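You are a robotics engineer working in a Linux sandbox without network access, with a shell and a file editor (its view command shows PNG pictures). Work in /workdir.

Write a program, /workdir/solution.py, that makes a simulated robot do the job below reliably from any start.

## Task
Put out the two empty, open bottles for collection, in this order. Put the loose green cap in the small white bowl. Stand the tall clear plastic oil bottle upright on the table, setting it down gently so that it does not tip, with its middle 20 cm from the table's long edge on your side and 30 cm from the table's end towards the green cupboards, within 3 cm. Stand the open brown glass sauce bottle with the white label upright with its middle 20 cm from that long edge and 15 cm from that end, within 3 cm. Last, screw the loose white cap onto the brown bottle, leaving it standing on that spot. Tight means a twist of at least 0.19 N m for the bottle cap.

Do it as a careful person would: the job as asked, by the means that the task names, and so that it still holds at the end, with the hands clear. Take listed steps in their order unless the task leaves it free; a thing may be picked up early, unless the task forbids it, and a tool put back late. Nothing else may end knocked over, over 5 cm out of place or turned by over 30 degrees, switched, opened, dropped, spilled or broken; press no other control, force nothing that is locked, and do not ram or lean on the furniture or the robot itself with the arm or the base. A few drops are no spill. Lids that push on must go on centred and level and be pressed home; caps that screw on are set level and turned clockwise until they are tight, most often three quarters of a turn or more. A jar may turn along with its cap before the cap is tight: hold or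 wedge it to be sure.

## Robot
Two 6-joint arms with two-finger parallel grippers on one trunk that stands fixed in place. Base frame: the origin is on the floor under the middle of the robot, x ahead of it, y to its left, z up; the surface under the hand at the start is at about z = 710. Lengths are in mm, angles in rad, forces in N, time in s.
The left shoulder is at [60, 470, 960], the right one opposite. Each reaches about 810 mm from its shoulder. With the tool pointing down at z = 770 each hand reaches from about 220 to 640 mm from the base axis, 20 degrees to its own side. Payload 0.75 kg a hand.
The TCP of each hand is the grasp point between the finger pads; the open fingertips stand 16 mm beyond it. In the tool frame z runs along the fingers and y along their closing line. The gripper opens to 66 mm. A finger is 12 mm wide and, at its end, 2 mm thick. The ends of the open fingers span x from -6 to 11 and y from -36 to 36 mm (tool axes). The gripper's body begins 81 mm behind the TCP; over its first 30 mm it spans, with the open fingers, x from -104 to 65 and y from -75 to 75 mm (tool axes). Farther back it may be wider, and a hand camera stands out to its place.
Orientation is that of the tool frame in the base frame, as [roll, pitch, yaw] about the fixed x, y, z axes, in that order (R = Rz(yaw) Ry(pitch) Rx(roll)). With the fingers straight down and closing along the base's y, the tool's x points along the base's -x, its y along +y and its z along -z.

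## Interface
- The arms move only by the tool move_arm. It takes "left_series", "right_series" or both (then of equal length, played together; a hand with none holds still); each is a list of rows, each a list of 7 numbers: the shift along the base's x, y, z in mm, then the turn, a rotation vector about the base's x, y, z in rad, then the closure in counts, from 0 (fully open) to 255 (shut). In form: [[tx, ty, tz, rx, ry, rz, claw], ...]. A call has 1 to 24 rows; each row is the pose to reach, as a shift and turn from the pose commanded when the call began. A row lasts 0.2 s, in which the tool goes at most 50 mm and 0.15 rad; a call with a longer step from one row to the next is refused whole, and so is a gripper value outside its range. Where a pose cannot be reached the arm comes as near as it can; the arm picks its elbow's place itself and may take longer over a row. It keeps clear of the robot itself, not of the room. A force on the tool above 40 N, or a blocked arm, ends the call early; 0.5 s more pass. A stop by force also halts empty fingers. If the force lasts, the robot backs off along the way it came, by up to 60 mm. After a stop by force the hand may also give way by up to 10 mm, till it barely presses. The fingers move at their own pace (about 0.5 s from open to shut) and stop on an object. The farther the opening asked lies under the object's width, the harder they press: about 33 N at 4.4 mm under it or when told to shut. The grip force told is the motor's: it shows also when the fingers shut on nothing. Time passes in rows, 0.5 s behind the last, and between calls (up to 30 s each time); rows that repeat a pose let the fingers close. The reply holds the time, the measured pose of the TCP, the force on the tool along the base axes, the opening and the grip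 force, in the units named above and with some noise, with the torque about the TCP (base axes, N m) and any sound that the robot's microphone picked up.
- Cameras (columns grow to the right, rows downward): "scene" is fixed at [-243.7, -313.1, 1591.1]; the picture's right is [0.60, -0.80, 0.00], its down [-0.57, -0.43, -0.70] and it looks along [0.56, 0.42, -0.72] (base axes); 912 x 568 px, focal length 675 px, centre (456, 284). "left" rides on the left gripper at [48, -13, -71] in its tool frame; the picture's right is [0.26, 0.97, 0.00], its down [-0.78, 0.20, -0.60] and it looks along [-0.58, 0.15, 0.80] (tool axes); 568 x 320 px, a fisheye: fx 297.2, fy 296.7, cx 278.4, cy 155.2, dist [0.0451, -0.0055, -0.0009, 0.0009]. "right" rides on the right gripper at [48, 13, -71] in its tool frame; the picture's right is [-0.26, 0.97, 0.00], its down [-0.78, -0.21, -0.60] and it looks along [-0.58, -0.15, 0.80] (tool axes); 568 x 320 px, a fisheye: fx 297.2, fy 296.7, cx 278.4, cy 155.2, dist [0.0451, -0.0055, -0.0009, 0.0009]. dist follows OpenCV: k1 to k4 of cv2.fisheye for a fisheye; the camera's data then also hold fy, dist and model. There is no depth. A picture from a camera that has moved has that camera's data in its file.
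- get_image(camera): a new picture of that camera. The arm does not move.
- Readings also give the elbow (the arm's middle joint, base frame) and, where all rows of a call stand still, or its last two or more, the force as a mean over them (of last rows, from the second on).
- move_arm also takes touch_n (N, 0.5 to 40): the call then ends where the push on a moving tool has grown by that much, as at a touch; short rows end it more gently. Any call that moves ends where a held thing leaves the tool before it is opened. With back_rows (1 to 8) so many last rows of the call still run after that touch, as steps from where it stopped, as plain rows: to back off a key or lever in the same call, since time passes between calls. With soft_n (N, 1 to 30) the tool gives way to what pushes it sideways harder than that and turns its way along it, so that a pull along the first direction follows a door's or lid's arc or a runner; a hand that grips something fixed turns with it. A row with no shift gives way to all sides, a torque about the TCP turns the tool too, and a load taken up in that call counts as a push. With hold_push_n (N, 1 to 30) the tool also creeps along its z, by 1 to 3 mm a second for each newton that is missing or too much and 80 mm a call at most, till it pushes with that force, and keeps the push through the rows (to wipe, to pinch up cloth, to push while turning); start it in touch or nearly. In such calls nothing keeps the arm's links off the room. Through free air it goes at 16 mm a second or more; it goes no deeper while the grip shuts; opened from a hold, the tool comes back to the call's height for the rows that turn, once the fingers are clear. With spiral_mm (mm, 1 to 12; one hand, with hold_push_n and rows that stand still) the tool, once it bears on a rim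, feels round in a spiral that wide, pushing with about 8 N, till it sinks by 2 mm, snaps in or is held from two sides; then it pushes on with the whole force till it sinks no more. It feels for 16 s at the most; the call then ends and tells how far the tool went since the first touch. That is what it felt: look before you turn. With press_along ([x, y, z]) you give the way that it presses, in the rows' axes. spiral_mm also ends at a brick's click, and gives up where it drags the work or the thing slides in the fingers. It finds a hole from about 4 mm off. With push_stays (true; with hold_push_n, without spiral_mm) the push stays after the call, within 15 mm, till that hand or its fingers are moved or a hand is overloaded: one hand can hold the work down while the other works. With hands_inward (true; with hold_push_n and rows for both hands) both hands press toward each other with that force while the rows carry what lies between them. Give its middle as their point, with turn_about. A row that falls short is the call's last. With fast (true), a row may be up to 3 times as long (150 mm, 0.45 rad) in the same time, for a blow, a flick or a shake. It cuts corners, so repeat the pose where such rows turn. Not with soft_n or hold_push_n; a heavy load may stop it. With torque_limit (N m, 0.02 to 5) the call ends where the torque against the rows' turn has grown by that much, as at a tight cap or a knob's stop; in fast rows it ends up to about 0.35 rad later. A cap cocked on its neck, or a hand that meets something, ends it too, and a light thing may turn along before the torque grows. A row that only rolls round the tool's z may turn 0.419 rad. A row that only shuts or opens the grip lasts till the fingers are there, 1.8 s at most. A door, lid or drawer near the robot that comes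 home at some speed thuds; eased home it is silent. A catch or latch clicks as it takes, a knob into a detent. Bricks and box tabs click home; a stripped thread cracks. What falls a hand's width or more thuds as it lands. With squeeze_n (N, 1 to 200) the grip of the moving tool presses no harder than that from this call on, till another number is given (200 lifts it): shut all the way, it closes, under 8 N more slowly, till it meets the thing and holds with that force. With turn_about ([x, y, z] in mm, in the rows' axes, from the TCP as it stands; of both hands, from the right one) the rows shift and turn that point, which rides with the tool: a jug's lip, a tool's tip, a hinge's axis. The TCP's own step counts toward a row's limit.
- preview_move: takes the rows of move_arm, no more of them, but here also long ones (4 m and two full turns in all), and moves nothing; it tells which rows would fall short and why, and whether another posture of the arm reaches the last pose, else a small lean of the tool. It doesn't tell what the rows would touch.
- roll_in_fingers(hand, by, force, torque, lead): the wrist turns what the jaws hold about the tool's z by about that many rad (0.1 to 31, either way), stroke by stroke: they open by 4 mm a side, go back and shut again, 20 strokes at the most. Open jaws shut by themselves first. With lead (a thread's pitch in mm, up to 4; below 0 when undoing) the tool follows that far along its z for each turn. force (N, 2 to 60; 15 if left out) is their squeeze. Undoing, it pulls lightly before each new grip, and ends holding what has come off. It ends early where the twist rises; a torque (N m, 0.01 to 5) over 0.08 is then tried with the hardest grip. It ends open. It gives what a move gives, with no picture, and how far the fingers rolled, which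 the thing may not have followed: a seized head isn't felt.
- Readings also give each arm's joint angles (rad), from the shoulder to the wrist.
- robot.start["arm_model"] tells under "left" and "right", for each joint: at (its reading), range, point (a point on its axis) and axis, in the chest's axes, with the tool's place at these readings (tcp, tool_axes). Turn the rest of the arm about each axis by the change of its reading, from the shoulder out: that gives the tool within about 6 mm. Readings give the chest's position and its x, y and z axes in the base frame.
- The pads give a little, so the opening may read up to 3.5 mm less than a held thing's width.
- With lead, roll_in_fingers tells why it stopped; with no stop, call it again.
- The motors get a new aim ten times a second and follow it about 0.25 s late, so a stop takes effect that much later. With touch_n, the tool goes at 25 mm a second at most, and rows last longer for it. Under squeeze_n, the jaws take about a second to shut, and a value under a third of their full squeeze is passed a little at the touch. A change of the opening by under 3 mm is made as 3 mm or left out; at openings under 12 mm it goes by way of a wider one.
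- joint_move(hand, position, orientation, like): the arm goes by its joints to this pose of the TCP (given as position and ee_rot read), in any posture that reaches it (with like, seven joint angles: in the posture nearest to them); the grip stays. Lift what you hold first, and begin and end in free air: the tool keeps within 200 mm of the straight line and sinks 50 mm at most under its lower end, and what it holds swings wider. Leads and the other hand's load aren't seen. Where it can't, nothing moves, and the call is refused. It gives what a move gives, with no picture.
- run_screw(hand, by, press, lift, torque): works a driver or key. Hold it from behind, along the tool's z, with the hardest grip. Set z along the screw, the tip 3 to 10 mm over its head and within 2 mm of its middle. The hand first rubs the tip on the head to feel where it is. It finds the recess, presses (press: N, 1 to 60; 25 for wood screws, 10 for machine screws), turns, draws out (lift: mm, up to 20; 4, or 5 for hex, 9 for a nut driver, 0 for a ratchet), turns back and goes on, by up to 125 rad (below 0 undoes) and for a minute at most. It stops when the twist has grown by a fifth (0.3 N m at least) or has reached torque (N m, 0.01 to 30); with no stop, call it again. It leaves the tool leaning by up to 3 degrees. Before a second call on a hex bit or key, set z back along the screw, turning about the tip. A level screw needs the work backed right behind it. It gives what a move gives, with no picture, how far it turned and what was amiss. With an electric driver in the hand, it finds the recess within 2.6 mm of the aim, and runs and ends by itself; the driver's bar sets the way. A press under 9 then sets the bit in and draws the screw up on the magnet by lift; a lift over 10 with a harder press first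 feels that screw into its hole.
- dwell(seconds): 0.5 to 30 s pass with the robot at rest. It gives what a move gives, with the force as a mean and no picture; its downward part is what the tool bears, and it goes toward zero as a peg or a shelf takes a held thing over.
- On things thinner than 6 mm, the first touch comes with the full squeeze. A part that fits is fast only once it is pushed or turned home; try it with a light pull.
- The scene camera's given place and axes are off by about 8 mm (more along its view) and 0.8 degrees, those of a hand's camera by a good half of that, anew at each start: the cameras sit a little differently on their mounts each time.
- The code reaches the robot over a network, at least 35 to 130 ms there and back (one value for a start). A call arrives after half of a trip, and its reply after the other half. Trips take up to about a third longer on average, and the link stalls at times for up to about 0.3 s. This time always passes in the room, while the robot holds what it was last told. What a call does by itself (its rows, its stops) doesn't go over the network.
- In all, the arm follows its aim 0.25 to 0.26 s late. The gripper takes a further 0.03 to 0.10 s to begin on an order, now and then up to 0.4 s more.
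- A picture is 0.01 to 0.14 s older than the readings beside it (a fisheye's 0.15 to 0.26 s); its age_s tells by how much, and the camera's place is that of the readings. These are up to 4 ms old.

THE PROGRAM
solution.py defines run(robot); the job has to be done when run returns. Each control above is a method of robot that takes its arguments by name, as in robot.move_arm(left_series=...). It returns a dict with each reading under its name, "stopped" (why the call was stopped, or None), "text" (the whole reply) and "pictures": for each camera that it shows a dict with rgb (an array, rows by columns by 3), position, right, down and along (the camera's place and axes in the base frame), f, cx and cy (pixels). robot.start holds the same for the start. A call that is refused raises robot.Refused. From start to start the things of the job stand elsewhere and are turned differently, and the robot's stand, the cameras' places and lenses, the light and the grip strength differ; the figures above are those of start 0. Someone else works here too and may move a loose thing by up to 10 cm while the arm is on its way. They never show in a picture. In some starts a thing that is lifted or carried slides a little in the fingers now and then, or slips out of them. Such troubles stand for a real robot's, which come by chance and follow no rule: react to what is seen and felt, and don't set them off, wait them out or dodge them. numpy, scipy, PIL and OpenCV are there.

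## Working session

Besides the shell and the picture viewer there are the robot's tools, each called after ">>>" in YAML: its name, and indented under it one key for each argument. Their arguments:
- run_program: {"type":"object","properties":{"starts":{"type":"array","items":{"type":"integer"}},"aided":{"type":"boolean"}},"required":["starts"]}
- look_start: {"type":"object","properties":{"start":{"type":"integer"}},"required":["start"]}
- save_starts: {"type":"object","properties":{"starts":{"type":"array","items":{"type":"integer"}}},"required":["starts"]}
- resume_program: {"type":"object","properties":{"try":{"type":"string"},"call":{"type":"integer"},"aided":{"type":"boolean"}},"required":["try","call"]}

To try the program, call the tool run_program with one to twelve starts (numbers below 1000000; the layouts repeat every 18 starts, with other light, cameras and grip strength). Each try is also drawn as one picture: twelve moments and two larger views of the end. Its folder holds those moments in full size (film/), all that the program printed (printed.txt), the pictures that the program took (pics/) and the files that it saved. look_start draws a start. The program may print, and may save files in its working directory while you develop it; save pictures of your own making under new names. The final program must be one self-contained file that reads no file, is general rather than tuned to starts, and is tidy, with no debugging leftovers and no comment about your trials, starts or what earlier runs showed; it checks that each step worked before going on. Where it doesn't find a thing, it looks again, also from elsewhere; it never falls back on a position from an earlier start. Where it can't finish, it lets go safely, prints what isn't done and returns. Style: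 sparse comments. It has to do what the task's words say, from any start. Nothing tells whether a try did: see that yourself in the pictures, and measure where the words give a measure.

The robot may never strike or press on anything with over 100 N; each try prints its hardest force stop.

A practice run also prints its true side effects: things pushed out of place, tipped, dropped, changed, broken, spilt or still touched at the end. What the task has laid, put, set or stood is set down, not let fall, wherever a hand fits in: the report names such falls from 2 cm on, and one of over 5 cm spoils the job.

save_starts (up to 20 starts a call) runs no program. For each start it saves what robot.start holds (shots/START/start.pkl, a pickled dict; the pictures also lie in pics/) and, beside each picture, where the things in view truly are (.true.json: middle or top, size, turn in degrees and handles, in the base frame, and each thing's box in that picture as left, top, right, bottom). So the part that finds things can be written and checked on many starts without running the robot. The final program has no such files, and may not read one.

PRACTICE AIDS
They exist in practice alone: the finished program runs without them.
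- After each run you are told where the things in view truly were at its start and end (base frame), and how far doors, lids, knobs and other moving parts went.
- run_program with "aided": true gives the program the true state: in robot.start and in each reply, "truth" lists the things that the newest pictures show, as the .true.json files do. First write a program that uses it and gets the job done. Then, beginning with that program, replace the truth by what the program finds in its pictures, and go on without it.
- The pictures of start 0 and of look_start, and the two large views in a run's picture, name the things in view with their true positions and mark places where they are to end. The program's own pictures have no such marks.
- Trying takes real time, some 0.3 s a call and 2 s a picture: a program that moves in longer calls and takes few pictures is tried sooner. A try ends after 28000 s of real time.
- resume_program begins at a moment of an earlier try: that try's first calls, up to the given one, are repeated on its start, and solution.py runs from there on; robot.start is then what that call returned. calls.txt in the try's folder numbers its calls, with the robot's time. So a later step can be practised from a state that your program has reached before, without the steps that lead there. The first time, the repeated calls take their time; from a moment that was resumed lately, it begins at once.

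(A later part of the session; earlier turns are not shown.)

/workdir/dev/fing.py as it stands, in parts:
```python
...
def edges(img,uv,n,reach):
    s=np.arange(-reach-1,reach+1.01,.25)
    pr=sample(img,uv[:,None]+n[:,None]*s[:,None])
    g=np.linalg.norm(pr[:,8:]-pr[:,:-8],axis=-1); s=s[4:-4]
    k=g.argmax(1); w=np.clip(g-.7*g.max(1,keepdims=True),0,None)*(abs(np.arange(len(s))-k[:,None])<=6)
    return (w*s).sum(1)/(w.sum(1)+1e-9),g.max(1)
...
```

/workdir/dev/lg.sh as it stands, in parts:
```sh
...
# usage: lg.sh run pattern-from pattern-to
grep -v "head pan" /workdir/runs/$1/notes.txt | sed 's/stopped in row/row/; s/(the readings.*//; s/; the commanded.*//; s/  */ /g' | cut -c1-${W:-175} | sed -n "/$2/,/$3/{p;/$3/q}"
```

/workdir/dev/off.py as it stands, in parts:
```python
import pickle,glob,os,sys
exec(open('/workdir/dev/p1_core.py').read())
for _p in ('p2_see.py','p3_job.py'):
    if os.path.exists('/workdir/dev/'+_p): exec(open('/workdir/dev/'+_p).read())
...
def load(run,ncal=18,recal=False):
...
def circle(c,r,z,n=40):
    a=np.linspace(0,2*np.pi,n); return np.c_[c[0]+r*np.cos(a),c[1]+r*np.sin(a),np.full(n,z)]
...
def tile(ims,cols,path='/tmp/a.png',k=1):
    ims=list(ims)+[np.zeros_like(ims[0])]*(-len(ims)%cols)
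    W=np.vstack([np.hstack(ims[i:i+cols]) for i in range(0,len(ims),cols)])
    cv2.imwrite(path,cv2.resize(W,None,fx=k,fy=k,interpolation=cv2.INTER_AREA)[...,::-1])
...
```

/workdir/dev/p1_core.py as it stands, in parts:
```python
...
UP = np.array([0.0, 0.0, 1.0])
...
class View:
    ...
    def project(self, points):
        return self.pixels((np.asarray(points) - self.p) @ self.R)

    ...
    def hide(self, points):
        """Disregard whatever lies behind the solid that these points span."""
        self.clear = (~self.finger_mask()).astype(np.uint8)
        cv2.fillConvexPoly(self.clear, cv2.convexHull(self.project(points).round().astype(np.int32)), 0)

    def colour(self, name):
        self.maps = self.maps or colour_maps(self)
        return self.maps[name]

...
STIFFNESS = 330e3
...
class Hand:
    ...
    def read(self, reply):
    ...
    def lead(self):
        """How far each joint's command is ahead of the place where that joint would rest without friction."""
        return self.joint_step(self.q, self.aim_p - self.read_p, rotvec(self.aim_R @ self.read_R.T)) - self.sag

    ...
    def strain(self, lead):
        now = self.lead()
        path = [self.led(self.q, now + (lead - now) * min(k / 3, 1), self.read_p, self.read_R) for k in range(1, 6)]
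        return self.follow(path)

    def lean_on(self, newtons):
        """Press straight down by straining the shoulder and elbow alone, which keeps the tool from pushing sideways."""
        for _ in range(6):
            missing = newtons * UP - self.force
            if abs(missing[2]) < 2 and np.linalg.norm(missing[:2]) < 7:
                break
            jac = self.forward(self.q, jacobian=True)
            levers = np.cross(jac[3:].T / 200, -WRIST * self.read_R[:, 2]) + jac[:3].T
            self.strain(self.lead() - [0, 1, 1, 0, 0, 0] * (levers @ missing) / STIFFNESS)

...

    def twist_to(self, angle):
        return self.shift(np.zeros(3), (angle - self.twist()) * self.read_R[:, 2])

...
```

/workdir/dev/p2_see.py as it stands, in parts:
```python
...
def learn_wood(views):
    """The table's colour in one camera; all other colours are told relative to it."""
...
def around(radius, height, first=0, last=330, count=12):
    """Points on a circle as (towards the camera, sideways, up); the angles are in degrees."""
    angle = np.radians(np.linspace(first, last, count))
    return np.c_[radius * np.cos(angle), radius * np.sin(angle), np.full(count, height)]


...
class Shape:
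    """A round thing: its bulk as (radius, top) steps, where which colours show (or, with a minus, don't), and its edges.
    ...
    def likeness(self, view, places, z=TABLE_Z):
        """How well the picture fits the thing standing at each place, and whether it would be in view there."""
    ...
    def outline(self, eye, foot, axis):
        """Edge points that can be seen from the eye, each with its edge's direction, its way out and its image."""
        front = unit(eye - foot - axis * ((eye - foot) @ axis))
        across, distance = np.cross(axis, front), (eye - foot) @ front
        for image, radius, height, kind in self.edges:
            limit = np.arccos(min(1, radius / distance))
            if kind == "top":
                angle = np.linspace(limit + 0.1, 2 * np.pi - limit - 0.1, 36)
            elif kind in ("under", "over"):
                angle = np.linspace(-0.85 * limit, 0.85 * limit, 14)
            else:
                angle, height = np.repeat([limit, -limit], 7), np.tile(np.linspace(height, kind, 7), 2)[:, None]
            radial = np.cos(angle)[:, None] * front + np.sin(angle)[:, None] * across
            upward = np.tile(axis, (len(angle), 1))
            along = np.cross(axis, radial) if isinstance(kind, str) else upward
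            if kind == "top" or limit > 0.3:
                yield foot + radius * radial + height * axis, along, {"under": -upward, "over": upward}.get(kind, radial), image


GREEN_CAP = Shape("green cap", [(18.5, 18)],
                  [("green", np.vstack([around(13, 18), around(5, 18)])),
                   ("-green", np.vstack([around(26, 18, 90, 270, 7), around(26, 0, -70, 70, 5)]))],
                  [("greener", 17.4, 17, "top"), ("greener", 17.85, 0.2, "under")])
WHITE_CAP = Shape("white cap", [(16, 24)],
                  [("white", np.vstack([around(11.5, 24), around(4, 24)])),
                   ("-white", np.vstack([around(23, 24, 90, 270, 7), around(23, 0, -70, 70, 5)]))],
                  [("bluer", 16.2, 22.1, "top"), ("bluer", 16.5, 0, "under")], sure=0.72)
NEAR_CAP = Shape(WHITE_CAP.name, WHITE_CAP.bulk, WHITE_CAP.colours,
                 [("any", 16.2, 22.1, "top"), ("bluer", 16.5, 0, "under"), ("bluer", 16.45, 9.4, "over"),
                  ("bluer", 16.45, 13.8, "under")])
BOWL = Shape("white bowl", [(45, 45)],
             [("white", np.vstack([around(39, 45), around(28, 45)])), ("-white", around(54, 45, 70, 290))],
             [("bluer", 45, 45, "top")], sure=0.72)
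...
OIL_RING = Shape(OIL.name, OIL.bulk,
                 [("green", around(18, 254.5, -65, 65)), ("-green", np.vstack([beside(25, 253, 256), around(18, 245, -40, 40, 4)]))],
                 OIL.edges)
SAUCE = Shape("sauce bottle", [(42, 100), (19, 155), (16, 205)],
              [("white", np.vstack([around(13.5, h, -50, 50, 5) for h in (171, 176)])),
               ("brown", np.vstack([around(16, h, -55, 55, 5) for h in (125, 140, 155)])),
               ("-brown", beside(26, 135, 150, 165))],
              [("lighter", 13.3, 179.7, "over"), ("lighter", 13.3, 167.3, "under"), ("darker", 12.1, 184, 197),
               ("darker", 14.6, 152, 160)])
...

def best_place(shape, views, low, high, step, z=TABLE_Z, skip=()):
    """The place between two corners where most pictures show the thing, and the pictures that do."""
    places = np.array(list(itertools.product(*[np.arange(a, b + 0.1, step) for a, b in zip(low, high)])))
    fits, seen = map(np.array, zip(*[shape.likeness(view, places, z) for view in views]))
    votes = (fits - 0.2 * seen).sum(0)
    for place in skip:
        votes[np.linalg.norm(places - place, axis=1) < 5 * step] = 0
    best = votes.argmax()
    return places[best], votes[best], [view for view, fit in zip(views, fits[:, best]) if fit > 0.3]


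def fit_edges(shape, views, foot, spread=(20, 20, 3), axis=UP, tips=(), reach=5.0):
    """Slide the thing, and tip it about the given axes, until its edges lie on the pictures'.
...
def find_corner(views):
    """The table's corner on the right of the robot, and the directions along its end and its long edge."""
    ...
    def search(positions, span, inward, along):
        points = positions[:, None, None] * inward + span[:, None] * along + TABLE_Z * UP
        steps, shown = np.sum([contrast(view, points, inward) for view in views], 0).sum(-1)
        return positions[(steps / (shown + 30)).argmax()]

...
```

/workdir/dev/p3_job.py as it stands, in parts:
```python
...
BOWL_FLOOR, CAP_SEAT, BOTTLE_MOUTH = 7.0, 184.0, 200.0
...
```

```bash
cd /workdir/dev; for s in 0 2 4; do echo "== $s"; grep -E "twist|lean|  true|REGRIP|TIGHT|STOPPED|EXC" ../runs/025_start$s/notes.txt | sed 's/stopped in row/row/; s/(the readings.*//; s/; the commanded.*//; s/  */ /g' | grep -v hold | grep -v spot | cut -c1-150 | head -48; done
```

```text
== 0
 83.2 PLAN green cap left lean -0.00 headings -0.92 -0.74
 207.1 PLAN green cap left lean 0.25 headings -0.92 -0.74
 336.0 PLAN green cap left lean -0.00 headings -1.12 -0.74
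 399.1 PLAN oil bottle left lean 0.75 headings -0.70 -0.89
 457.6 PLAN sauce bottle right lean 0.60 headings 0.45 1.02
 557.0 PLAN sauce bottle right lean 0.60 headings 0.65 1.02
 677.5 PLAN sauce bottle right lean 0.60 headings 0.49 1.02
 808.5 lean 17 [ 403.7 -101.2 915.6] F [ 5. 3. 15.5] T [-37. 30. 6.] w 31.1 q6 -2.758
 810.3 twist [ 404.6 -102.1 914.6] F [-6.7 -7.8 9.7] T [-13. -35. 6.] w 31.4 q6 -1.567
 810.3 true [ 404. -100. 905.] yaw -52 tilt 1 true [404. -99. 810.] yaw 144 tilt 1
 813.4 lean 17 [ 404.1 -102.1 914.5] F [-0.4 -1.8 15.4] T [-11. -17. 6.] w 31.4 q6 -1.564
 815.2 twist [ 404.6 -102.1 913.8] F [-4.5 -6.2 11.4] T [-23. -45. 11.] w 31.4 q6 -0.375
 815.2 true [ 404. -100. 904.] yaw -120 tilt 1 true [404. -99. 810.] yaw 144 tilt 1
 816.8 lean 17 [ 404.5 -102.1 913.7] F [ 1.4 -0.5 17.1] T [-28. -17. 12.] w 31.4 q6 -0.367
 818.8 twist [ 404.3 -102.9 912.6] F [-3.4 -6.7 13.9] T [ 0. -42. 8.] w 31.1 q6 0.834
 818.8 true [ 403. -100. 903.] yaw 170 tilt 1 true [404. -99. 810.] yaw 144 tilt 1
 820.4 lean 23 [ 404.2 -102.8 912.5] F [ 4.4 3.1 23.5] T [-46. -25. 6.] w 31.1 q6 0.840
 822.5 twist [ 403.6 -102.3 911.9] F [11.5 10.3 27.4] T [-60. 8. 26.] w 31.4 q6 1.620
 822.5 true [ 403. -100. 903.] yaw 125 tilt 1 true [403. -99. 810.] yaw 144 tilt 1
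 824.1 lean 23 [ 403.7 -102.5 911.9] F [ 0.9 -0.8 21.5] T [-52. 6. 12.] w 31.4 q6 1.632
 828.1 twist [ 402.3 -102.9 911.3] F [-1.4 -2.9 20.2] T [-32. -18. 37.] w 31.4 q6 2.409
 828.1 true [ 401. -100. 903.] yaw 80 tilt 0 true [ 401. -100. 810.] yaw 107 tilt 0
 834.4 lean 23 [ 402.1 -102.4 911.4] F [ 3.8 2.5 24.8] T [-30. -8. 12.] w 31.1 q6 2.433
 836.8 twist [ 401.9 -102.2 911.2] F [-3.1 -5.7 19.3] T [ -9. -40. 37.] w 31.1 q6 2.913
 836.8 true [ 401. -100. 903.] yaw 52 tilt 0 true [ 401. -100. 810.] yaw 81 tilt 0
 863.1 EXC regrip Trouble('the white cap is not seen where it was') call 629
1039.3 EXC take Trouble('the white cap is not seen where it was') call 725
1142.5 EXC take Trouble('the white cap is not seen where it was') call 780
1258.3 EXC take Trouble('the white cap is not seen where it was') call 849
1362.2 EXC take Trouble('the white cap is not seen where it was') call 905
1468.5 EXC take Trouble('the white cap is not seen where it was') call 963
1572.0 EXC take Trouble('the white cap is not seen where it was') call 1018
1797.2 EXC search Trouble('the sauce bottle was not found standing on the table') call 1145
== 2
 85.5 PLAN green cap left lean -0.00 headings 0.16 -0.56
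 150.3 PLAN oil bottle left lean 0.60 headings -0.63 -0.82
 214.2 PLAN sauce bottle right lean 0.60 headings 0.77 0.89
 358.7 lean 17 [408. -48. 917.3] F [ 1.2 0.2 17.7] T [-33. 17. 3.] w 31.2 q6 -2.744
 360.6 twist [407.3 -47.8 916.4] F [-12.9 -16. 10.2] T [ 16. -30. 11.] w 31.2 q6 -1.550
 360.6 true [406. -48. 905.] yaw 45 tilt 0 true [406. -48. 810.] yaw 85 tilt 0
 370.5 lean 17 [407. -47.9 916.3] F [-12. -14.7 10.4] T [ 33. -34. 1.] w 31.2 q6 -1.543
 372.3 twist [407.1 -47.8 915.5] F [-1.4 -3.2 13.4] T [-20. -4. 6.] w 31.2 q6 -0.353
 372.3 true [405. -48. 904.] yaw -24 tilt 0 true [405. -48. 810.] yaw 85 tilt 0
 377.4 lean 17 [407.2 -47.7 915.4] F [ 3.5 3.8 18.9] T [-22. 12. -1.] w 31.2 q6 -0.344
 379.3 twist [407.5 -48.4 914.8] F [-4.4 -5.2 14.3] T [ 10. -16. 6.] w 31.2 q6 0.853
 379.3 true [405. -48. 903.] yaw -93 tilt 0 true [405. -48. 810.] yaw 84 tilt 0
 389.2 lean 23 [407.2 -48.7 914.5] F [ 8.8 9.8 27.5] T [-1. -5. 5.] w 31.2 q6 0.859
 391.5 twist [406.8 -49.3 912.9] F [-4.8 -6.3 20.3] T [ 58. -21. 19.] w 31.2 q6 1.642
 391.5 true [404. -49. 903.] yaw -139 tilt 0 true [405. -49. 810.] yaw 84 tilt 0
 401.4 lean 23 [406.8 -49.5 911.8] F [13.9 15.6 29.7] T [-25. 21. 8.] w 31.2 q6 1.655
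 404.4 twist [403.5 -49.9 910.2] F [-6.1 -8.2 20.2] T [ 16. -18. 32.] w 31.6 q6 2.438
 404.4 true [401. -50. 903.] yaw 178 tilt 0 true [401. -50. 810.] yaw 52 tilt 0
 412.8 lean 23 [403.3 -50.5 907.1] F [ 2. 2.3 24.6] T [ 57. -25. 2.] w 31.4 q6 2.457
 415.3 twist [402.7 -51.6 902.2] F [ 8.2 10.2 24.4] T [-22. 19. 31.] w 30.8 q6 2.934
 415.3 true [401. -51. 903.] yaw 166 tilt 0 true [401. -51. 810.] yaw 40 tilt 0
 446.6 REGRIPPED call 320
 453.4 lean 23 [401.7 -53. 916.4] F [ 1.8 2.8 24.7] T [-1. 22. -2.] w 31.2 q6 -2.754
 455.3 STOPPED right row 4 (right hand): the torque grew by the amount asked
 455.3 twist [403.1 -55.6 915. ] F [ 9.2 11.6 4.4] T [-21. 30. -13.] w 31.4 q6 -2.487
 455.3 true [404. -55. 903.] yaw 153 tilt 0 true [404. -55. 810.] yaw 27 tilt 0
 458.7 lean 23 [402.9 -55.7 915. ] F [ 1.6 1.5 21.9] T [ 54. -30. -2.] w 31.4 q6 -2.494
 461.7 twist [401.8 -56.8 913.5] F [-10. -13. 17.1] T [ 40. -19. 29.] w 31.6 q6 -1.716
 461.7 true [402. -58. 903.] yaw 114 tilt 0 true [402. -58. 810.] yaw -12 tilt 0
 471.7 lean 23 [401.7 -57.1 910. ] F [ 6.8 8.4 27.1] T [ 6. -20. -1.] w 31.4 q6 -1.689
 473.9 STOPPED right row 4 (right hand): the torque grew by the amount asked
 473.9 twist [400.9 -58.8 907.6] F [-2.9 -2.6 -0.2] T [15. 7. -8.] w 31.2 q6 -1.374
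 473.9 true [401. -61. 903.] yaw 103 tilt 0 true [401. -61. 810.] yaw -22 tilt 0
 478.9 lean 23 [400.7 -59.5 907.6] F [-3.9 -4.5 21. ] T [ 54. -51. 2.] w 31.0 q6 -1.377
 480.6 STOPPED right row 4 (right hand): the torque grew by the amount asked
 480.6 twist [400.5 -59.5 907.3] F [-2.9 -4.3 -0.1] T [ 4. -20. -8.] w 31.0 q6 -1.140
 480.6 true [400. -62. 903.] yaw 90 tilt 0 true [400. -62. 810.] yaw -34 tilt 0
 480.6 TIGHT True turned 7.29
== 4
 82.9 PLAN green cap left lean -0.00 headings -1.00 -0.80
 174.3 PLAN oil bottle right lean 0.75 headings 0.65 0.77
 270.9 PLAN oil bottle right lean 0.75 headings 0.84 0.77
 330.3 PLAN sauce bottle right lean 0.60 headings 0.41 0.76
 451.0 lean 17 [ 504.8 -197.2 917.2] F [-2.2 -3.3 15.4] T [5. 9. 0.] w 30.8 q6 -2.749
 452.9 twist [ 504.3 -197. 916.5] F [-5.8 -5.3 14.2] T [-11. 0. 5.] w 30.8 q6 -1.557
 452.9 true [ 505. -198. 905.] yaw -83 tilt 1 true [ 505. -198. 810.] yaw -171 tilt 0
 454.5 lean 17 [ 504.3 -196.9 916.5] F [-4.7 -4.8 15.4] T [-30. 20. 4.] w 30.8 q6 -1.550
 456.3 twist [ 504.1 -197. 916. ] F [-3.2 -3.5 14.7] T [-2. -7. 1.] w 30.8 q6 -0.353
 456.3 true [ 503. -198. 904.] yaw -152 tilt 1 true [ 504. -198. 810.] yaw -172 tilt 1
 461.1 lean 17 [ 504.5 -196.6 915.8] F [ 2.9 0.2 16.9] T [-22. 41. 0.] w 30.8 q6 -0.347
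 462.9 twist [ 504.7 -197.7 915.2] F [-8.2 -6.5 13.9] T [-6. -8. 3.] w 30.8 q6 0.840
 462.9 true [ 503. -198. 904.] yaw 139 tilt 1 true [ 504. -198. 810.] yaw -171 tilt 1
 470.9 lean 23 [ 504.8 -197.8 915. ] F [ 3.3 0.3 22.7] T [-33. 37. 3.] w 30.8 q6 0.852
 473.1 twist [ 504.4 -197.9 914.5] F [11.1 4. 25.5] T [-39. 73. 12.] w 30.8 q6 1.637
 473.1 true [ 503. -197. 903.] yaw 94 tilt 1 true [ 504. -197. 810.] yaw -172 tilt 1
 481.0 lean 23 [ 504.7 -198.1 914.3] F [-3.9 -4.8 21.3] T [ 0. -4. 7.] w 30.8 q6 1.648
 484.5 STOPPED right row 7 (right hand): the torque grew by the amount asked
 484.5 twist [ 502.5 -196.3 913.9] F [-1.9 -1.8 1.2] T [ 8. 11. -13.] w 30.8 q6 2.194
 484.5 true [ 502. -195. 903.] yaw 62 tilt 0 true [ 502. -195. 810.] yaw 173 tilt 0
 494.2 lean 23 [ 502.4 -196.5 913.6] F [ 4.4 2.6 26.4] T [ 1. 23. -5.] w 30.8 q6 2.185
 495.2 STOPPED right row 3 (right hand): the torque grew by the amount asked
 495.2 twist [ 501.8 -195.9 914. ] F [2.6 2.2 2. ] T [-39. 25. -6.] w 30.8 q6 2.229
 495.2 true [ 501. -195. 903.] yaw 61 tilt 0 true [ 501. -195. 810.] yaw 172 tilt 0
 495.2 TIGHT True turned 4.98
```

```bash
cd /workdir/dev; for s in 0 8 9 10; do echo "== $s"; grep -E "spot v.* None|EXC" ../runs/025_start$s/notes.txt | sed 's/  */ /g' | cut -c1-150 | head -14; done
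```

```text
== 0
 116.0 spot v28 white bowl None err None fit 0.28 true [426. 255. 732.] yaw -165 tilt 0
 243.3 spot v58 white bowl None err None fit 0.14 true [426. 255. 732.] yaw -165 tilt 0
 478.9 EXC check_hold Trouble('the sauce bottle has slid in the fingers') call 356
 593.1 EXC check_hold Trouble('the sauce bottle has slid in the fingers') call 434
 863.1 spot v197 white cap None err None fit 0.23 true [401. -99. 903.] yaw 52 tilt 0
 863.1 EXC regrip Trouble('the white cap is not seen where it was') call 629
1039.3 spot v236 white cap None err None fit 0.31 true [401. -99. 903.] yaw 52 tilt 0
1039.3 EXC take Trouble('the white cap is not seen where it was') call 725
1142.5 spot v257 white cap None err None fit 0.27 true [401. -99. 903.] yaw 52 tilt 0
1142.5 EXC take Trouble('the white cap is not seen where it was') call 780
1258.3 spot v279 white cap None err None fit 0.27 true [401. -99. 903.] yaw 52 tilt 0
1258.3 EXC take Trouble('the white cap is not seen where it was') call 849
1362.2 spot v300 white cap None err None fit 0.24 true [401. -99. 903.] yaw 52 tilt 0
1362.2 EXC take Trouble('the white cap is not seen where it was') call 905
== 8
 238.1 EXC check_hold Trouble('the sauce bottle has slid in the fingers') call 182
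 594.0 spot v128 white cap None err None fit 0.38 true [401. -49. 903.] yaw 58 tilt 0
 594.0 EXC regrip Trouble('the white cap is not seen where it was') call 416
== 9
 319.9 EXC find_neck Trouble('the sauce bottle is not seen where it was') call 248
 618.4 spot v122 white cap None err None fit 0.21 true [ 395. -103. 903.] yaw 84 tilt 0
 618.4 EXC regrip Trouble('the white cap is not seen where it was') call 440
== 10
 399.4 spot v90 white cap None err None fit 0.25 true [ 358. -155. 903.] yaw 58 tilt 0
 399.4 EXC regrip Trouble('the white cap is not seen where it was') call 296
 630.5 EXC search Trouble('the sauce bottle was not found standing on the table') call 423
```

```bash
cd /workdir/dev; cat > v4.py <<'EOF'
from off import *
ims=[]
for run,idx in eval(sys.argv[1]):
    H,V,T=load(run)
    for s in H: learn_wood([v for v in V[:18] if v.hand is H[s]])
    for i in idx:
        v=V[i]; im=v.rgb.copy(); cv2.putText(im,f'{run[-2:]} v{i} t{v.t:.0f}',(4,16),0,.55,(0,255,255),2); ims.append(im)
        for m in sys.argv[4:]:
            ims.append(np.repeat((np.clip(v.colour(m)/(2 if m=='bluer' else 1),0,1)*255).astype(np.uint8)[...,None],3,2))
tile(ims,int(sys.argv[2]),k=float(sys.argv[3]))
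EOF
python v4.py "[('025_start0',[28,197]),('025_start8',[128]),('025_start9',[122]),('025_start10',[90])]" 3 0.7 white pale
```

```text
(no output)
```

View /tmp/a.png

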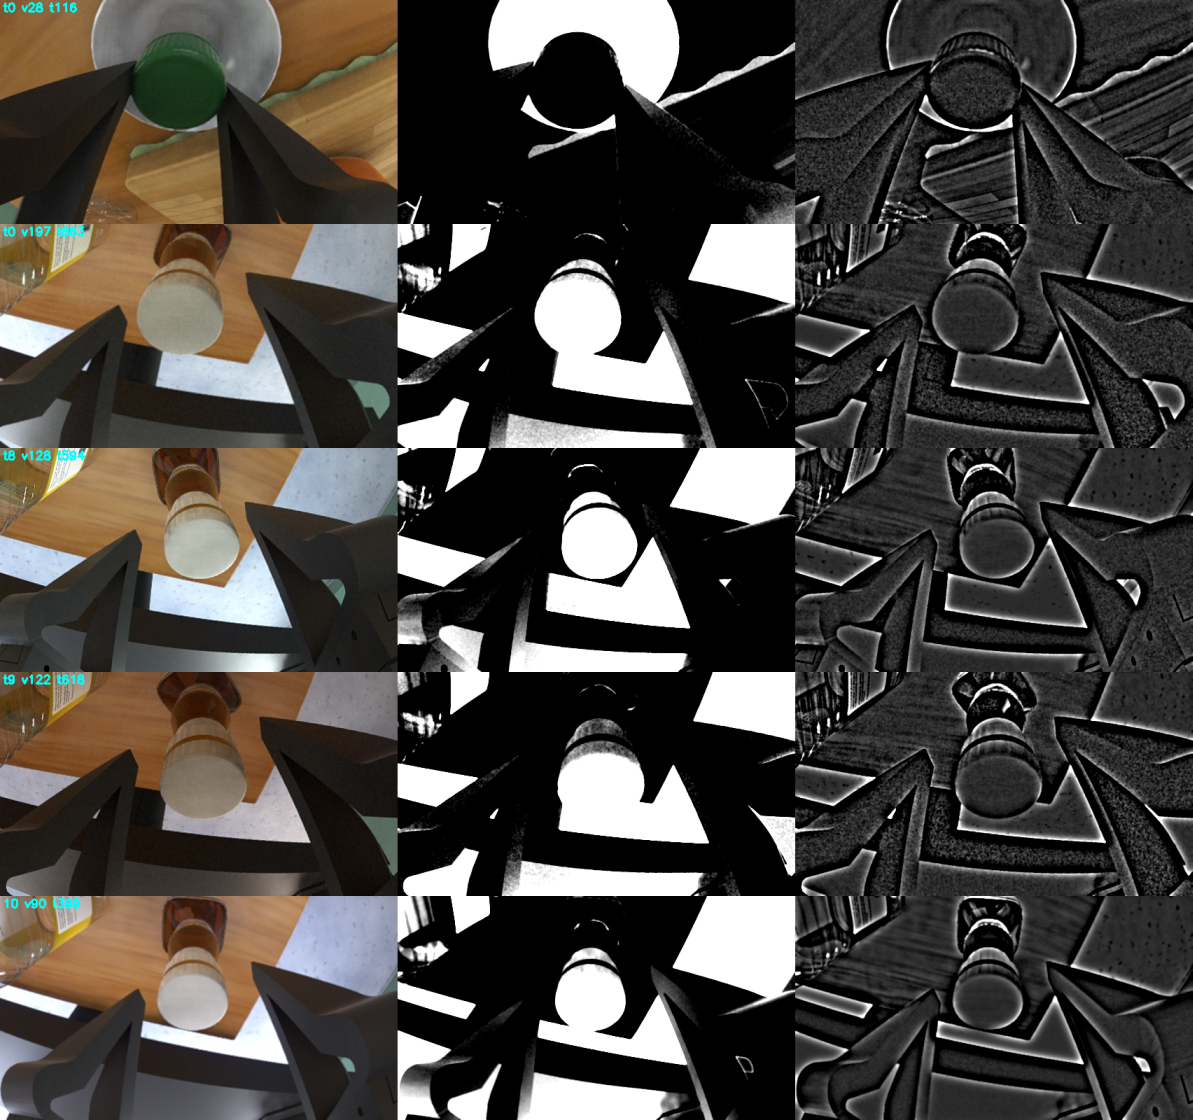

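```bash
cd /workdir/dev; cat > c17.py <<'EOF'
from off import *
import re,time
SH={'white cap':(NEAR_CAP,'bottle cap',12),'oil bottle':(OIL_RING,'sunflower oil bottle',136),'sauce bottle':(SAUCE,'fish sauce bottle',100),'white bowl':(BOWL,'small bowl',22),'green cap':(GREEN_CAP,'lid',9)}
def spot2(shape,view,foot,within=24):
    starts=[foot]
    for z in foot[2]+np.arange(-9,10,6):
        skip=[]
        for _ in range(2):
            place,_,seen=best_place(shape,[view],foot[:2]-within,foot[:2]+within,3,z,skip)
            if seen: starts.append(np.r_[place,z])
            skip.append(place)
    starts+=list(foot+around(7,0,0,300,6))
    fits=[fit_edges(shape,[view],s) for s in starts]
    out=[(a,shape.likeness(view,f[None,:2],f[2])[0][0],f,k) for k,(f,_,a) in enumerate(fits)]
    ok=[o for o in out if o[1]>0.2] or [(0,0,foot,-1)]
    return max(ok,key=lambda o:o[0])
rng=np.random.default_rng(0)
res={}
for run in sys.argv[1:]:
    H,V,T=load(run)
    for s in H: learn_wood([v for v in V[:18] if v.hand is H[s]])
    for line in open(f'/workdir/runs/{run}/notes.txt'):
        m=re.search(r'spot v(\d+) (\w+ \w+) (None|\[.*?\])',line)
        if not m: continue
        v=V[int(m[1])]; shape,name,h=SH[m[2]]
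        if name not in v.truth: continue
        tf=np.array(v.truth[name]['centre'])-[0,0,h]
        old=None if m[3]=='None' else np.array(m[3][1:-1].split(),float)
        if shape is BOWL:
            g=v.truth.get('lid')
            f,_,a=fit_edges(GREEN_CAP,[v],np.array(g['centre'])-[0,0,9]) if g else (None,0,0)
            if g: v.hide(f+np.vstack([around(21,-1),around(21,19)]))
        t=time.time(); a,l,f,k=spot2(shape,v,tf+rng.normal(size=3)*[5,5,2]); dt=time.time()-t
        ang=rng.uniform(0,6.3); a2,l2,f2,k2=spot2(shape,v,tf+rng.uniform(55,100)*np.array([np.cos(ang),np.sin(ang),0]))
        res.setdefault(m[2],[]).append((a,l,a2,dt))
        if old is None or np.linalg.norm(old-f)>2.5 or a<0.6 or a2>0.4:
            print(run[-10:],'v'+m[1],m[2],'agree %.2f like %.2f k%d'%(a,l,k),'err',f-tf,'old',None if old is None else old-tf,'| away %.2f %.2f'%(a2,l2),(f2-tf).round() if a2>.4 else '')
        v.maps=None
for k,r in res.items():
    r=np.array(r); print(k,len(r),'agree pct',np.percentile(r[:,0],[0,5,50]).round(2).tolist(),'like',np.percentile(r[:,1],[0,5,50]).round(2).tolist(),'away max',r[:,2].max().round(2),'t %.2f'%r[:,3].mean())
EOF
python c17.py 025_start0 025_start2 025_start4 025_start8 025_start9 025_start10 2>&1 | tail -70
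```

```text
025_start0 v28 white bowl agree 0.17 like 0.78 k8 err [11.9 -6.7  8.9] old None | away 0.23 0.26 
025_start0 v57 white bowl agree 0.13 like 0.28 k4 err [21.3 18.6 -3.2] old [ 0.  -1.1 -2.6] | away 0.00 0.00 
025_start0 v58 white bowl agree 0.13 like 0.82 k7 err [-0.3  7.1 11.2] old None | away 0.00 0.00 
025_start0 v87 white bowl agree 0.00 like 0.00 k-1 err [-2.2 -5.8  3.5] old [ 0.  -1.6 -2.9] | away 0.00 0.00 
025_start0 v92 oil bottle agree 1.00 like 0.99 k0 err [-0.5 -1.2 -1.7] old [ 1.7 -2.9 -2.2] | away 0.83 0.94 [ 35. -25.  -8.]
025_start0 v93 oil bottle agree 1.00 like 1.00 k0 err [ 0.7 -1.4 -1.9] old [ 0.8 -1.5 -1.9] | away 0.83 0.96 [ 27. -18.  -8.]
025_start0 v110 sauce bottle agree 0.93 like 0.79 k1 err [ 3.7 -2.1 -5.7] old [ 1.6 -2.9 -4.8] | away 0.52 0.25 [72. 20. 13.]
025_start0 v111 sauce bottle agree 0.95 like 0.85 k1 err [ 0.6 -2.4 -4.6] old [ 0.3 -2.6 -4.4] | away 0.50 0.35 [76. 20. 16.]
025_start0 v134 sauce bottle agree 1.00 like 0.84 k0 err [-1.8 -4.1 -3.1] old [-0.3 -3.2 -3.6] | away 1.00 0.89 [ 6.  1. -6.]
025_start0 v160 sauce bottle agree 1.00 like 0.90 k1 err [ 4.2 -1.5 -5.3] old [ 1.  -2.9 -4. ] | away 0.00 0.00 
025_start0 v197 white cap agree 0.86 like 0.79 k0 err [ 3.6 -2.6 -2.4] old None | away 0.00 0.00 
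025_start0 v234 white cap agree 0.94 like 1.00 k0 err [ 3.3 -2.8 -1.7] old [ 3.3 -2.8 -1.6] | away 0.61 0.25 [28. 60.  1.]
025_start0 v236 white cap agree 0.88 like 0.79 k1 err [ 3.7 -2.9 -2.4] old None | away 0.33 0.96 
025_start0 v257 white cap agree 0.87 like 0.78 k1 err [ 3.4 -2.9 -2.8] old None | away 0.33 0.79 
025_start0 v279 white cap agree 0.86 like 0.80 k0 err [ 3.6 -2.7 -2.3] old None | away 0.00 0.00 
025_start0 v300 white cap agree 0.87 like 0.81 k0 err [ 3.6 -2.6 -2.1] old None | away 0.38 0.50 
025_start0 v321 white cap agree 0.86 like 0.79 k1 err [ 3.5 -2.7 -2.3] old None | away 0.00 0.00 
025_start0 v342 white cap agree 0.87 like 0.76 k7 err [ 3.6 -2.6 -2. ] old None | away 0.19 0.58 
025_start2 v28 green cap agree 0.76 like 1.00 k2 err [  9.6  -3.6 -13. ] old [ 1.6 -0.7 -1. ] | away 0.00 0.00 
025_start2 v33 oil bottle agree 0.98 like 1.00 k1 err [ 2.  -3.6 -1.1] old [-2.5 -0.7  0.9] | away 0.00 0.00 
025_start2 v49 sauce bottle agree 1.00 like 0.96 k0 err [ 0.8 -0.8 -0.4] old [-0.8 -2.1  0.3] | away 0.45 0.20 [-23. -39.  12.]
025_start2 v50 sauce bottle agree 1.00 like 0.96 k7 err [-3.5 -4.6  2. ] old [-0.1 -1.7  0.3] | away 0.00 0.00 
025_start2 v52 sauce bottle agree 0.91 like 0.85 k11 err [ 0.1 -1.1  0.6] old [-0.4 -1.6  0.9] | away 0.46 0.97 [18.  8. -8.]
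025_start2 v92 white cap agree 0.91 like 1.00 k0 err [ 0.5 -1.   0.9] old [ 0.5 -1.   1. ] | away 0.72 0.90 [15. 92.  8.]
025_start4 v29 white bowl agree 0.05 like 0.58 k7 err [ 1.8 -1.  10.5] old [-2.5  2.2 -2.1] | away 0.00 0.00 
025_start4 v30 green cap agree 0.74 like 1.00 k1 err [ 0.7 -0.9 -9.3] old [-2.7  2.  -1.6] | away 0.00 0.00 
025_start4 v34 oil bottle agree 1.00 like 1.00 k1 err [ 8.   5.  -2.7] old [-0.3 -0.4 -0.7] | away 0.55 0.70 [-37. -30.   8.]
025_start4 v59 oil bottle agree 1.00 like 0.98 k0 err [-0.5 -0.2 -0.4] old [ 4.3  4.5 -1.8] | away 0.00 0.00 
025_start4 v60 oil bottle agree 1.00 like 1.00 k0 err [ 0.7  0.5 -0.6] old [ 1.   0.7 -0.7] | away 1.00 1.00 [ 4.  4. -2.]
025_start4 v70 oil bottle agree 0.98 like 1.00 k0 err [ 1.1  0.7 -0.3] old [ 1.7  1.2 -0.5] | away 0.95 0.94 [-4. -4.  1.]
025_start4 v85 sauce bottle agree 0.96 like 0.83 k0 err [-3.9 -2.2  1. ] old [-3.1 -1.6  0.7] | away 0.80 0.81 [21. 15. -8.]
025_start8 v30 white bowl agree 0.38 like 0.82 k7 err [-2.5 -8.4  9. ] old [ 3.8 -3.  -5. ] | away 0.00 0.30 
025_start8 v48 oil bottle agree 1.00 like 1.00 k2 err [ 3.8 -3.4 -7.9] old [-1.1  1.2 -5.2] | away 0.60 0.39 [-48. -23.  -0.]
025_start8 v52 sauce bottle agree 1.00 like 0.98 k0 err [-1.7 -4.4 -2.7] old [-4.3 -6.6 -1.5] | away 0.00 0.00 
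025_start8 v95 sauce bottle agree 1.00 like 0.97 k1 err [ 3.2  2.2 -5. ] old [-1.  -3.1 -2.7] | away 0.00 0.00 
025_start8 v128 white cap agree 0.87 like 0.55 k1 err [-0.9 -5.4 -1.2] old None | away 0.34 0.50 
025_start9 v20 green cap agree 0.86 like 1.00 k12 err [ 2.9  0.2 -1.5] old [ 4.4  0.5 -3.8] | away 0.00 0.00 
025_start9 v30 green cap agree 1.00 like 1.00 k1 err [ 5.1 -2.7 -9. ] old [ 3.9 -2.  -4.2] | away 0.00 0.00 
025_start9 v35 oil bottle agree 1.00 like 1.00 k1 err [ 3.9 -3.4 -1.7] old [ 0.3 -0.5  0.4] | away 0.00 0.00 
025_start9 v45 oil bottle agree 0.98 like 0.97 k0 err [ 1.1 -0.6 -0.4] old [0.4 0.2 0. ] | away 0.41 0.38 [ -4. -68.  -9.]
025_start9 v53 sauce bottle agree 0.50 like 0.95 k2 err [ 5.3  2.2 -7.2] old [-0.6 -2.3 -3.5] | away 0.00 0.00 
025_start9 v94 white cap agree 0.86 like 1.00 k7 err [ 0.9 -2.5  1.6] old [ 0.8 -1.3 -0.9] | away 0.00 0.00 
025_start9 v122 white cap agree 0.86 like 0.58 k4 err [ 3.8  0.5 -1.5] old None | away 0.26 0.32 
025_start9 v161 white cap agree 0.87 like 0.73 k1 err [ 3.8  0.1 -1.3] old [ 3.8  0.1 -1.2] | away 0.45 0.72 [-32. -62.  -8.]
25_start10 v20 green cap agree 0.98 like 1.00 k5 err [-4.9 -1.6  0.1] old [-2.8 -3.2 -4. ] | away 0.00 0.00 
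25_start10 v30 green cap agree 0.98 like 1.00 k1 err [-1.6 -3.  -8.4] old [-2.8 -2.6 -3.9] | away 0.00 0.00 
25_start10 v35 oil bottle agree 1.00 like 0.99 k2 err [ 3.7 -1.3 -6.8] old [-1.2 -4.8 -4.6] | away 0.00 0.00 
25_start10 v51 sauce bottle agree 1.00 like 0.91 k0 err [-5.1 -6.  -5.4] old [-2.3 -4.8 -6.3] | away 0.00 0.00 
25_start10 v67 sauce bottle agree 1.00 like 0.98 k0 err [-2.9 -0.1 -2.5] old [-2.7  0.4 -2.7] | away 0.86 0.95 [-5. -6. -0.]
25_start10 v90 white cap agree 0.79 like 0.64 k5 err [ 0.2 -2.9 -0.4] old None | away 0.14 0.33 
green cap 32 agree pct [0.72, 0.74, 1.0] like [1.0, 1.0, 1.0] away max 0.0 t 0.11
white bowl 9 agree pct [0.0, 0.02, 0.17] like [0.0, 0.11, 0.82] away max 0.23 t 0.06
oil bottle 41 agree pct [0.9, 0.9, 0.98] like [0.79, 0.87, 0.98] away max 1.0 t 0.12
sauce bottle 51 agree pct [0.5, 0.8, 0.96] like [0.74, 0.8, 0.9] away max 1.0 t 0.16
white cap 59 agree pct [0.79, 0.82, 0.91] like [0.55, 0.66, 1.0] away max 0.72 t 0.18
```

```bash
cd /workdir/dev; cat > v5.py <<'EOF'
from off import *
ims=[]
for run,idx in eval(sys.argv[1]):
    H,V,T=load(run)
    for s in H: learn_wood([v for v in V[:18] if v.hand is H[s]])
    for i in idx:
        v=V[i]; im=v.rgb.copy()
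        tf=np.array(v.truth['small bowl']['centre'])-[0,0,22]
        for pts,al,out,img in BOWL.outline(v.p,tf,UP):
            for u in v.project(pts): cv2.circle(im,tuple(int(x) for x in u),2,(255,0,0),-1)
        f,_,a=fit_edges(BOWL,[v],tf)
        for pts,al,out,img in BOWL.outline(v.p,f,UP):
            for u in v.project(pts): cv2.circle(im,tuple(int(x) for x in u),2,(0,0,255),-1)
        g=v.truth.get('lid')
        gf,_,ga=fit_edges(GREEN_CAP,[v],np.array(g['centre'])-[0,0,9])
        v.hide(gf+np.vstack([around(21,-1),around(21,19)]))
        f2,_,a2=fit_edges(BOWL,[v],tf)
        im[v.clear==0]//=2
        print(run,i,f-tf,a,f2-tf,a2,'cam',v.p-tf)
        ims.append(im)
tile(ims,2,k=1)
EOF
python v5.py "[('025_start0',[28,57,58,87]),('025_start4',[29]),('025_start8',[30])]"
```

```text
025_start0 28 [-0.1 -1.4 -3.3] 1.0 [ 0.  -1.5 -3.2] 0.9166666666666666 cam [-31.6  19.3 129.7]
025_start0 57 [-0.  -1.1 -2.6] 0.6818181818181818 [-0.  -1.1 -2.6] 1.0 cam [-43.5  31.1 120.9]
025_start0 58 [-0.1 -1.3 -2.5] 0.625 [-0.1 -1.3 -2.5] 1.0 cam [-50.3  36.2 116.2]
025_start0 87 [-0.  -1.6 -2.9] 1.0 [ 0.1 -1.7 -2.8] 0.9166666666666666 cam [-33.8  19.8 128.9]
025_start4 29 [-2.5  2.2 -2.2] 1.0 [-2.4  2.1 -2.1] 0.8333333333333334 cam [-36.7  23.8 145.9]
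025_start8 30 [ 3.7 -3.  -5. ] 1.0 [ 3.9 -3.  -4.7] 1.0 cam [-40.    5.9 138.5]
```

View /tmp/a.png

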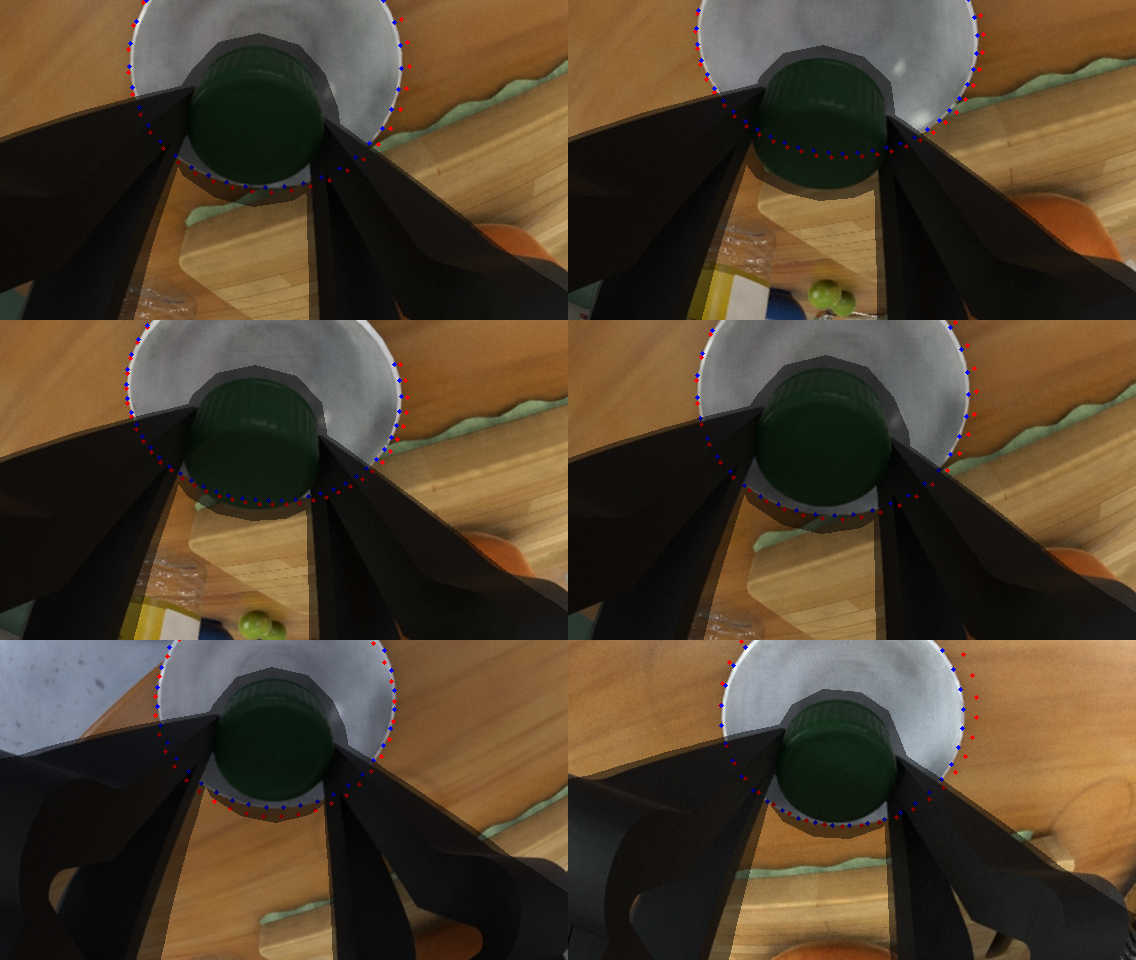

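```bash
cd /workdir/dev; for f in p1_core p2_see p3_job; do cp $f.py ${f}_v025.py; done
python - <<'EOF'
import re
def sub(path, pairs):
    s=open(path).read()
    for a,b in pairs:
        assert s.count(a)==1,(path,s.count(a),a[:70])
        s=s.replace(a,b)
    open(path,'w').write(s)
sub('p1_core.py',[
('''            if abs(missing[2]) < 2 and np.linalg.norm(missing[:2]) < 7:
                break
''','''            if abs(missing[2]) < 2 and np.linalg.norm(missing[:2]) < 7 and self.resistance() < 0.1:
                break
'''),
('''self.strain(self.lead() - [0, 1, 1, 0, 0, 0] * (levers @ missing) / STIFFNESS)''',
 '''self.strain([1, 1, 1, 1, 1, 0] * self.lead() - [0, 1, 1, 0, 0, 0] * (levers @ missing) / STIFFNESS)'''),
('''    def twist_to(self, angle):''','''    def resistance(self):
        """The torque, friction included, with which the last joint is turning clockwise."""
        return -self.torque @ self.read_R[:, 2]

    def twist_to(self, angle):'''),
])
sub('p2_see.py',[
('2 * np.pi - limit - 0.1, 36)','2 * np.pi - limit - 0.1, max(36, int(2 * radius)))'),
('''

def best_place(''','''CAP_SEAT, BOTTLE_MOUTH = 184.0, 200.0
SEATED_CAP = Shape(WHITE_CAP.name, WHITE_CAP.bulk, [(colour, points + CAP_SEAT * UP) for colour, points in NEAR_CAP.colours],
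                   [(image, radius, CAP_SEAT + height, kind) for image, radius, height, kind in NEAR_CAP.edges])
CAPPED = Shape("capped sauce bottle", [(42, 100), (19, 212)], SEATED_CAP.colours[:1] + SAUCE.colours[1:],
               SEATED_CAP.edges[:2] + SAUCE.edges[1::2])


def best_place('''),
])
EOF
cat > c18.py <<'EOF'
from off import *
import re
for run in sys.argv[1:]:
    H,V,T=load(run)
    for s in H: learn_wood([v for v in V[:18] if v.hand is H[s]])
    corner=find_corner(V[:18])[0]
    ts=[float(l.split()[0]) for l in open(f'/workdir/runs/{run}/notes.txt') if 'FIND_ALL' in l]
    for t in ts:
        k=max(i for i,v in enumerate(V) if v.t<=t+0.05); vs=V[k-17:k+1]
        tr={}
        for v in vs: tr.update(v.truth)
        s=np.array(tr['fish sauce bottle']['centre']); on=tr['bottle cap']['centre'][2]>850
        place,votes,seen=best_place(CAPPED,vs,corner,corner+[560,800],6)
        f,_,a=fit_edges(CAPPED,seen,np.r_[place,710]) if seen else (np.r_[place,0],0,0)
        p2,v2,s2=best_place(SAUCE,vs,corner,corner+[560,800],6)
        a2=fit_edges(SAUCE,s2,np.r_[p2,710])[2] if s2 else 0
        print(run,int(t),'ON ' if on else 'off','CAPPED votes %.1f seen %d agree %.2f'%(votes,len(seen),a),(f-s)[:2],'| SAUCE votes %.1f agree %.2f'%(v2,a2),(p2-s[:2]))
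        for v in vs: v.maps=None
EOF
python c18.py 025_start0 025_start2 025_start4 025_start8 025_start9 025_start10
```

```text
025_start0 83 off CAPPED votes 2.5 seen 5 agree 0.33 [-5.2 -1.5] | SAUCE votes 4.8 agree 0.95 [-2.1 -3.1]
025_start0 207 off CAPPED votes 2.3 seen 5 agree 0.51 [-0.2 -4.8] | SAUCE votes 4.8 agree 0.98 [-2.1 -3.1]
025_start0 336 off CAPPED votes 2.4 seen 5 agree 0.53 [-0.4 -4.6] | SAUCE votes 4.7 agree 0.97 [-2.1 -3.1]
025_start0 557 off CAPPED votes 2.6 seen 4 agree 0.61 [-3.2 -3.4] | SAUCE votes 4.2 agree 0.98 [-0.1 -1.1]
025_start0 677 off CAPPED votes 1.6 seen 3 agree 0.62 [-6.1 -1.9] | SAUCE votes 4.6 agree 0.99 [-1.1 -4.1]
025_start0 941 ON  CAPPED votes 2.1 seen 5 agree 0.82 [ 0.6 -3.8] | SAUCE votes 2.6 agree 0.44 [ 3.9 -3.1]
025_start0 1014 ON  CAPPED votes 3.1 seen 6 agree 0.85 [ 0.9 -4.1] | SAUCE votes 4.6 agree 0.48 [ 3.9 -3.1]
025_start0 1117 ON  CAPPED votes 2.5 seen 6 agree 0.83 [ 0.5 -4. ] | SAUCE votes 3.2 agree 0.46 [ 3.9 -3.1]
025_start0 1220 ON  CAPPED votes 1.9 seen 5 agree 0.83 [ 0.7 -3.8] | SAUCE votes 2.7 agree 0.47 [ 3.9 -3.1]
025_start0 1336 ON  CAPPED votes 2.2 seen 5 agree 0.83 [ 0.3 -3.8] | SAUCE votes 3.2 agree 0.45 [ 3.9 -3.1]
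025_start0 1440 ON  CAPPED votes 2.1 seen 5 agree 0.82 [ 0.6 -3.8] | SAUCE votes 2.7 agree 0.44 [ 3.9 -3.1]
025_start0 1546 ON  CAPPED votes 2.4 seen 6 agree 0.84 [ 0.5 -4. ] | SAUCE votes 3.2 agree 0.47 [ 3.9 -3.1]
025_start0 1649 ON  CAPPED votes 2.1 seen 5 agree 0.82 [ 0.4 -3.9] | SAUCE votes 2.6 agree 0.44 [ 3.9 -3.1]
025_start0 1722 ON  CAPPED votes 2.6 seen 5 agree 0.87 [ 1.1 -4. ] | SAUCE votes 4.6 agree 0.35 [ 3.9 -3.1]
025_start0 1797 ON  CAPPED votes 3.0 seen 6 agree 0.93 [ 0.7 -4.4] | SAUCE votes 5.2 agree 0.41 [ 3.9 -3.1]
025_start2 85 off CAPPED votes 0.8 seen 2 agree 0.42 [130.1 373.8] | SAUCE votes 5.9 agree 0.99 [-1.3  0.4]
025_start4 82 off CAPPED votes 2.4 seen 4 agree 0.62 [-1.7 -0.1] | SAUCE votes 4.6 agree 0.99 [-4.6  2.3]
025_start4 270 off CAPPED votes 2.3 seen 4 agree 0.65 [-0.2 -0.4] | SAUCE votes 4.5 agree 0.99 [-4.6  2.3]
025_start8 84 off CAPPED votes 1.1 seen 2 agree 0.41 [131.  376.9] | SAUCE votes 4.5 agree 0.72 [-3.1 -5.6]
025_start8 317 off CAPPED votes 1.0 seen 2 agree 0.47 [148.8 380. ] | SAUCE votes 5.0 agree 0.81 [-1.1 -5.6]
025_start8 390 off CAPPED votes 0.6 seen 1 agree 0.27 [109.6 368.9] | SAUCE votes 4.5 agree 1.00 [-1.1 -5.6]
025_start8 672 ON  CAPPED votes 3.0 seen 5 agree 0.73 [-1.8 -5. ] | SAUCE votes 4.0 agree 0.46 [ 0.9 -2.6]
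025_start8 747 ON  CAPPED votes 2.7 seen 4 agree 0.87 [-1.5 -5.6] | SAUCE votes 4.2 agree 0.46 [ 0.9 -2.6]
025_start9 82 off CAPPED votes 1.0 seen 3 agree 0.23 [ 35.5 437.5] | SAUCE votes 5.6 agree 0.97 [-1.9 -3.1]
025_start9 416 off CAPPED votes 1.1 seen 3 agree 0.20 [181.1 383.5] | SAUCE votes 1.4 agree 0.90 [-1.9 -1.1]
025_start9 696 ON  CAPPED votes 2.8 seen 5 agree 0.81 [ 1.1 -2.5] | SAUCE votes 2.9 agree 0.46 [ 3.1 -3.1]
025_start9 769 ON  CAPPED votes 4.2 seen 7 agree 0.85 [ 1.4 -2.6] | SAUCE votes 4.7 agree 0.48 [ 3.1 -3.1]
025_start10 83 off CAPPED votes 1.4 seen 4 agree 0.72 [-2.7 -8.2] | SAUCE votes 3.7 agree 0.99 [-5.  -5.7]
025_start10 478 ON  CAPPED votes 4.2 seen 9 agree 0.75 [-2.3 -4. ] | SAUCE votes 4.0 agree 0.37 [-4.  -2.7]
025_start10 554 ON  CAPPED votes 2.9 seen 6 agree 0.80 [-2.3 -4. ] | SAUCE votes 4.3 agree 0.42 [ 2.  -2.7]
025_start10 630 ON  CAPPED votes 2.6 seen 5 agree 0.83 [-1.7 -4. ] | SAUCE votes 3.9 agree 0.42 [-4.  -2.7]
```

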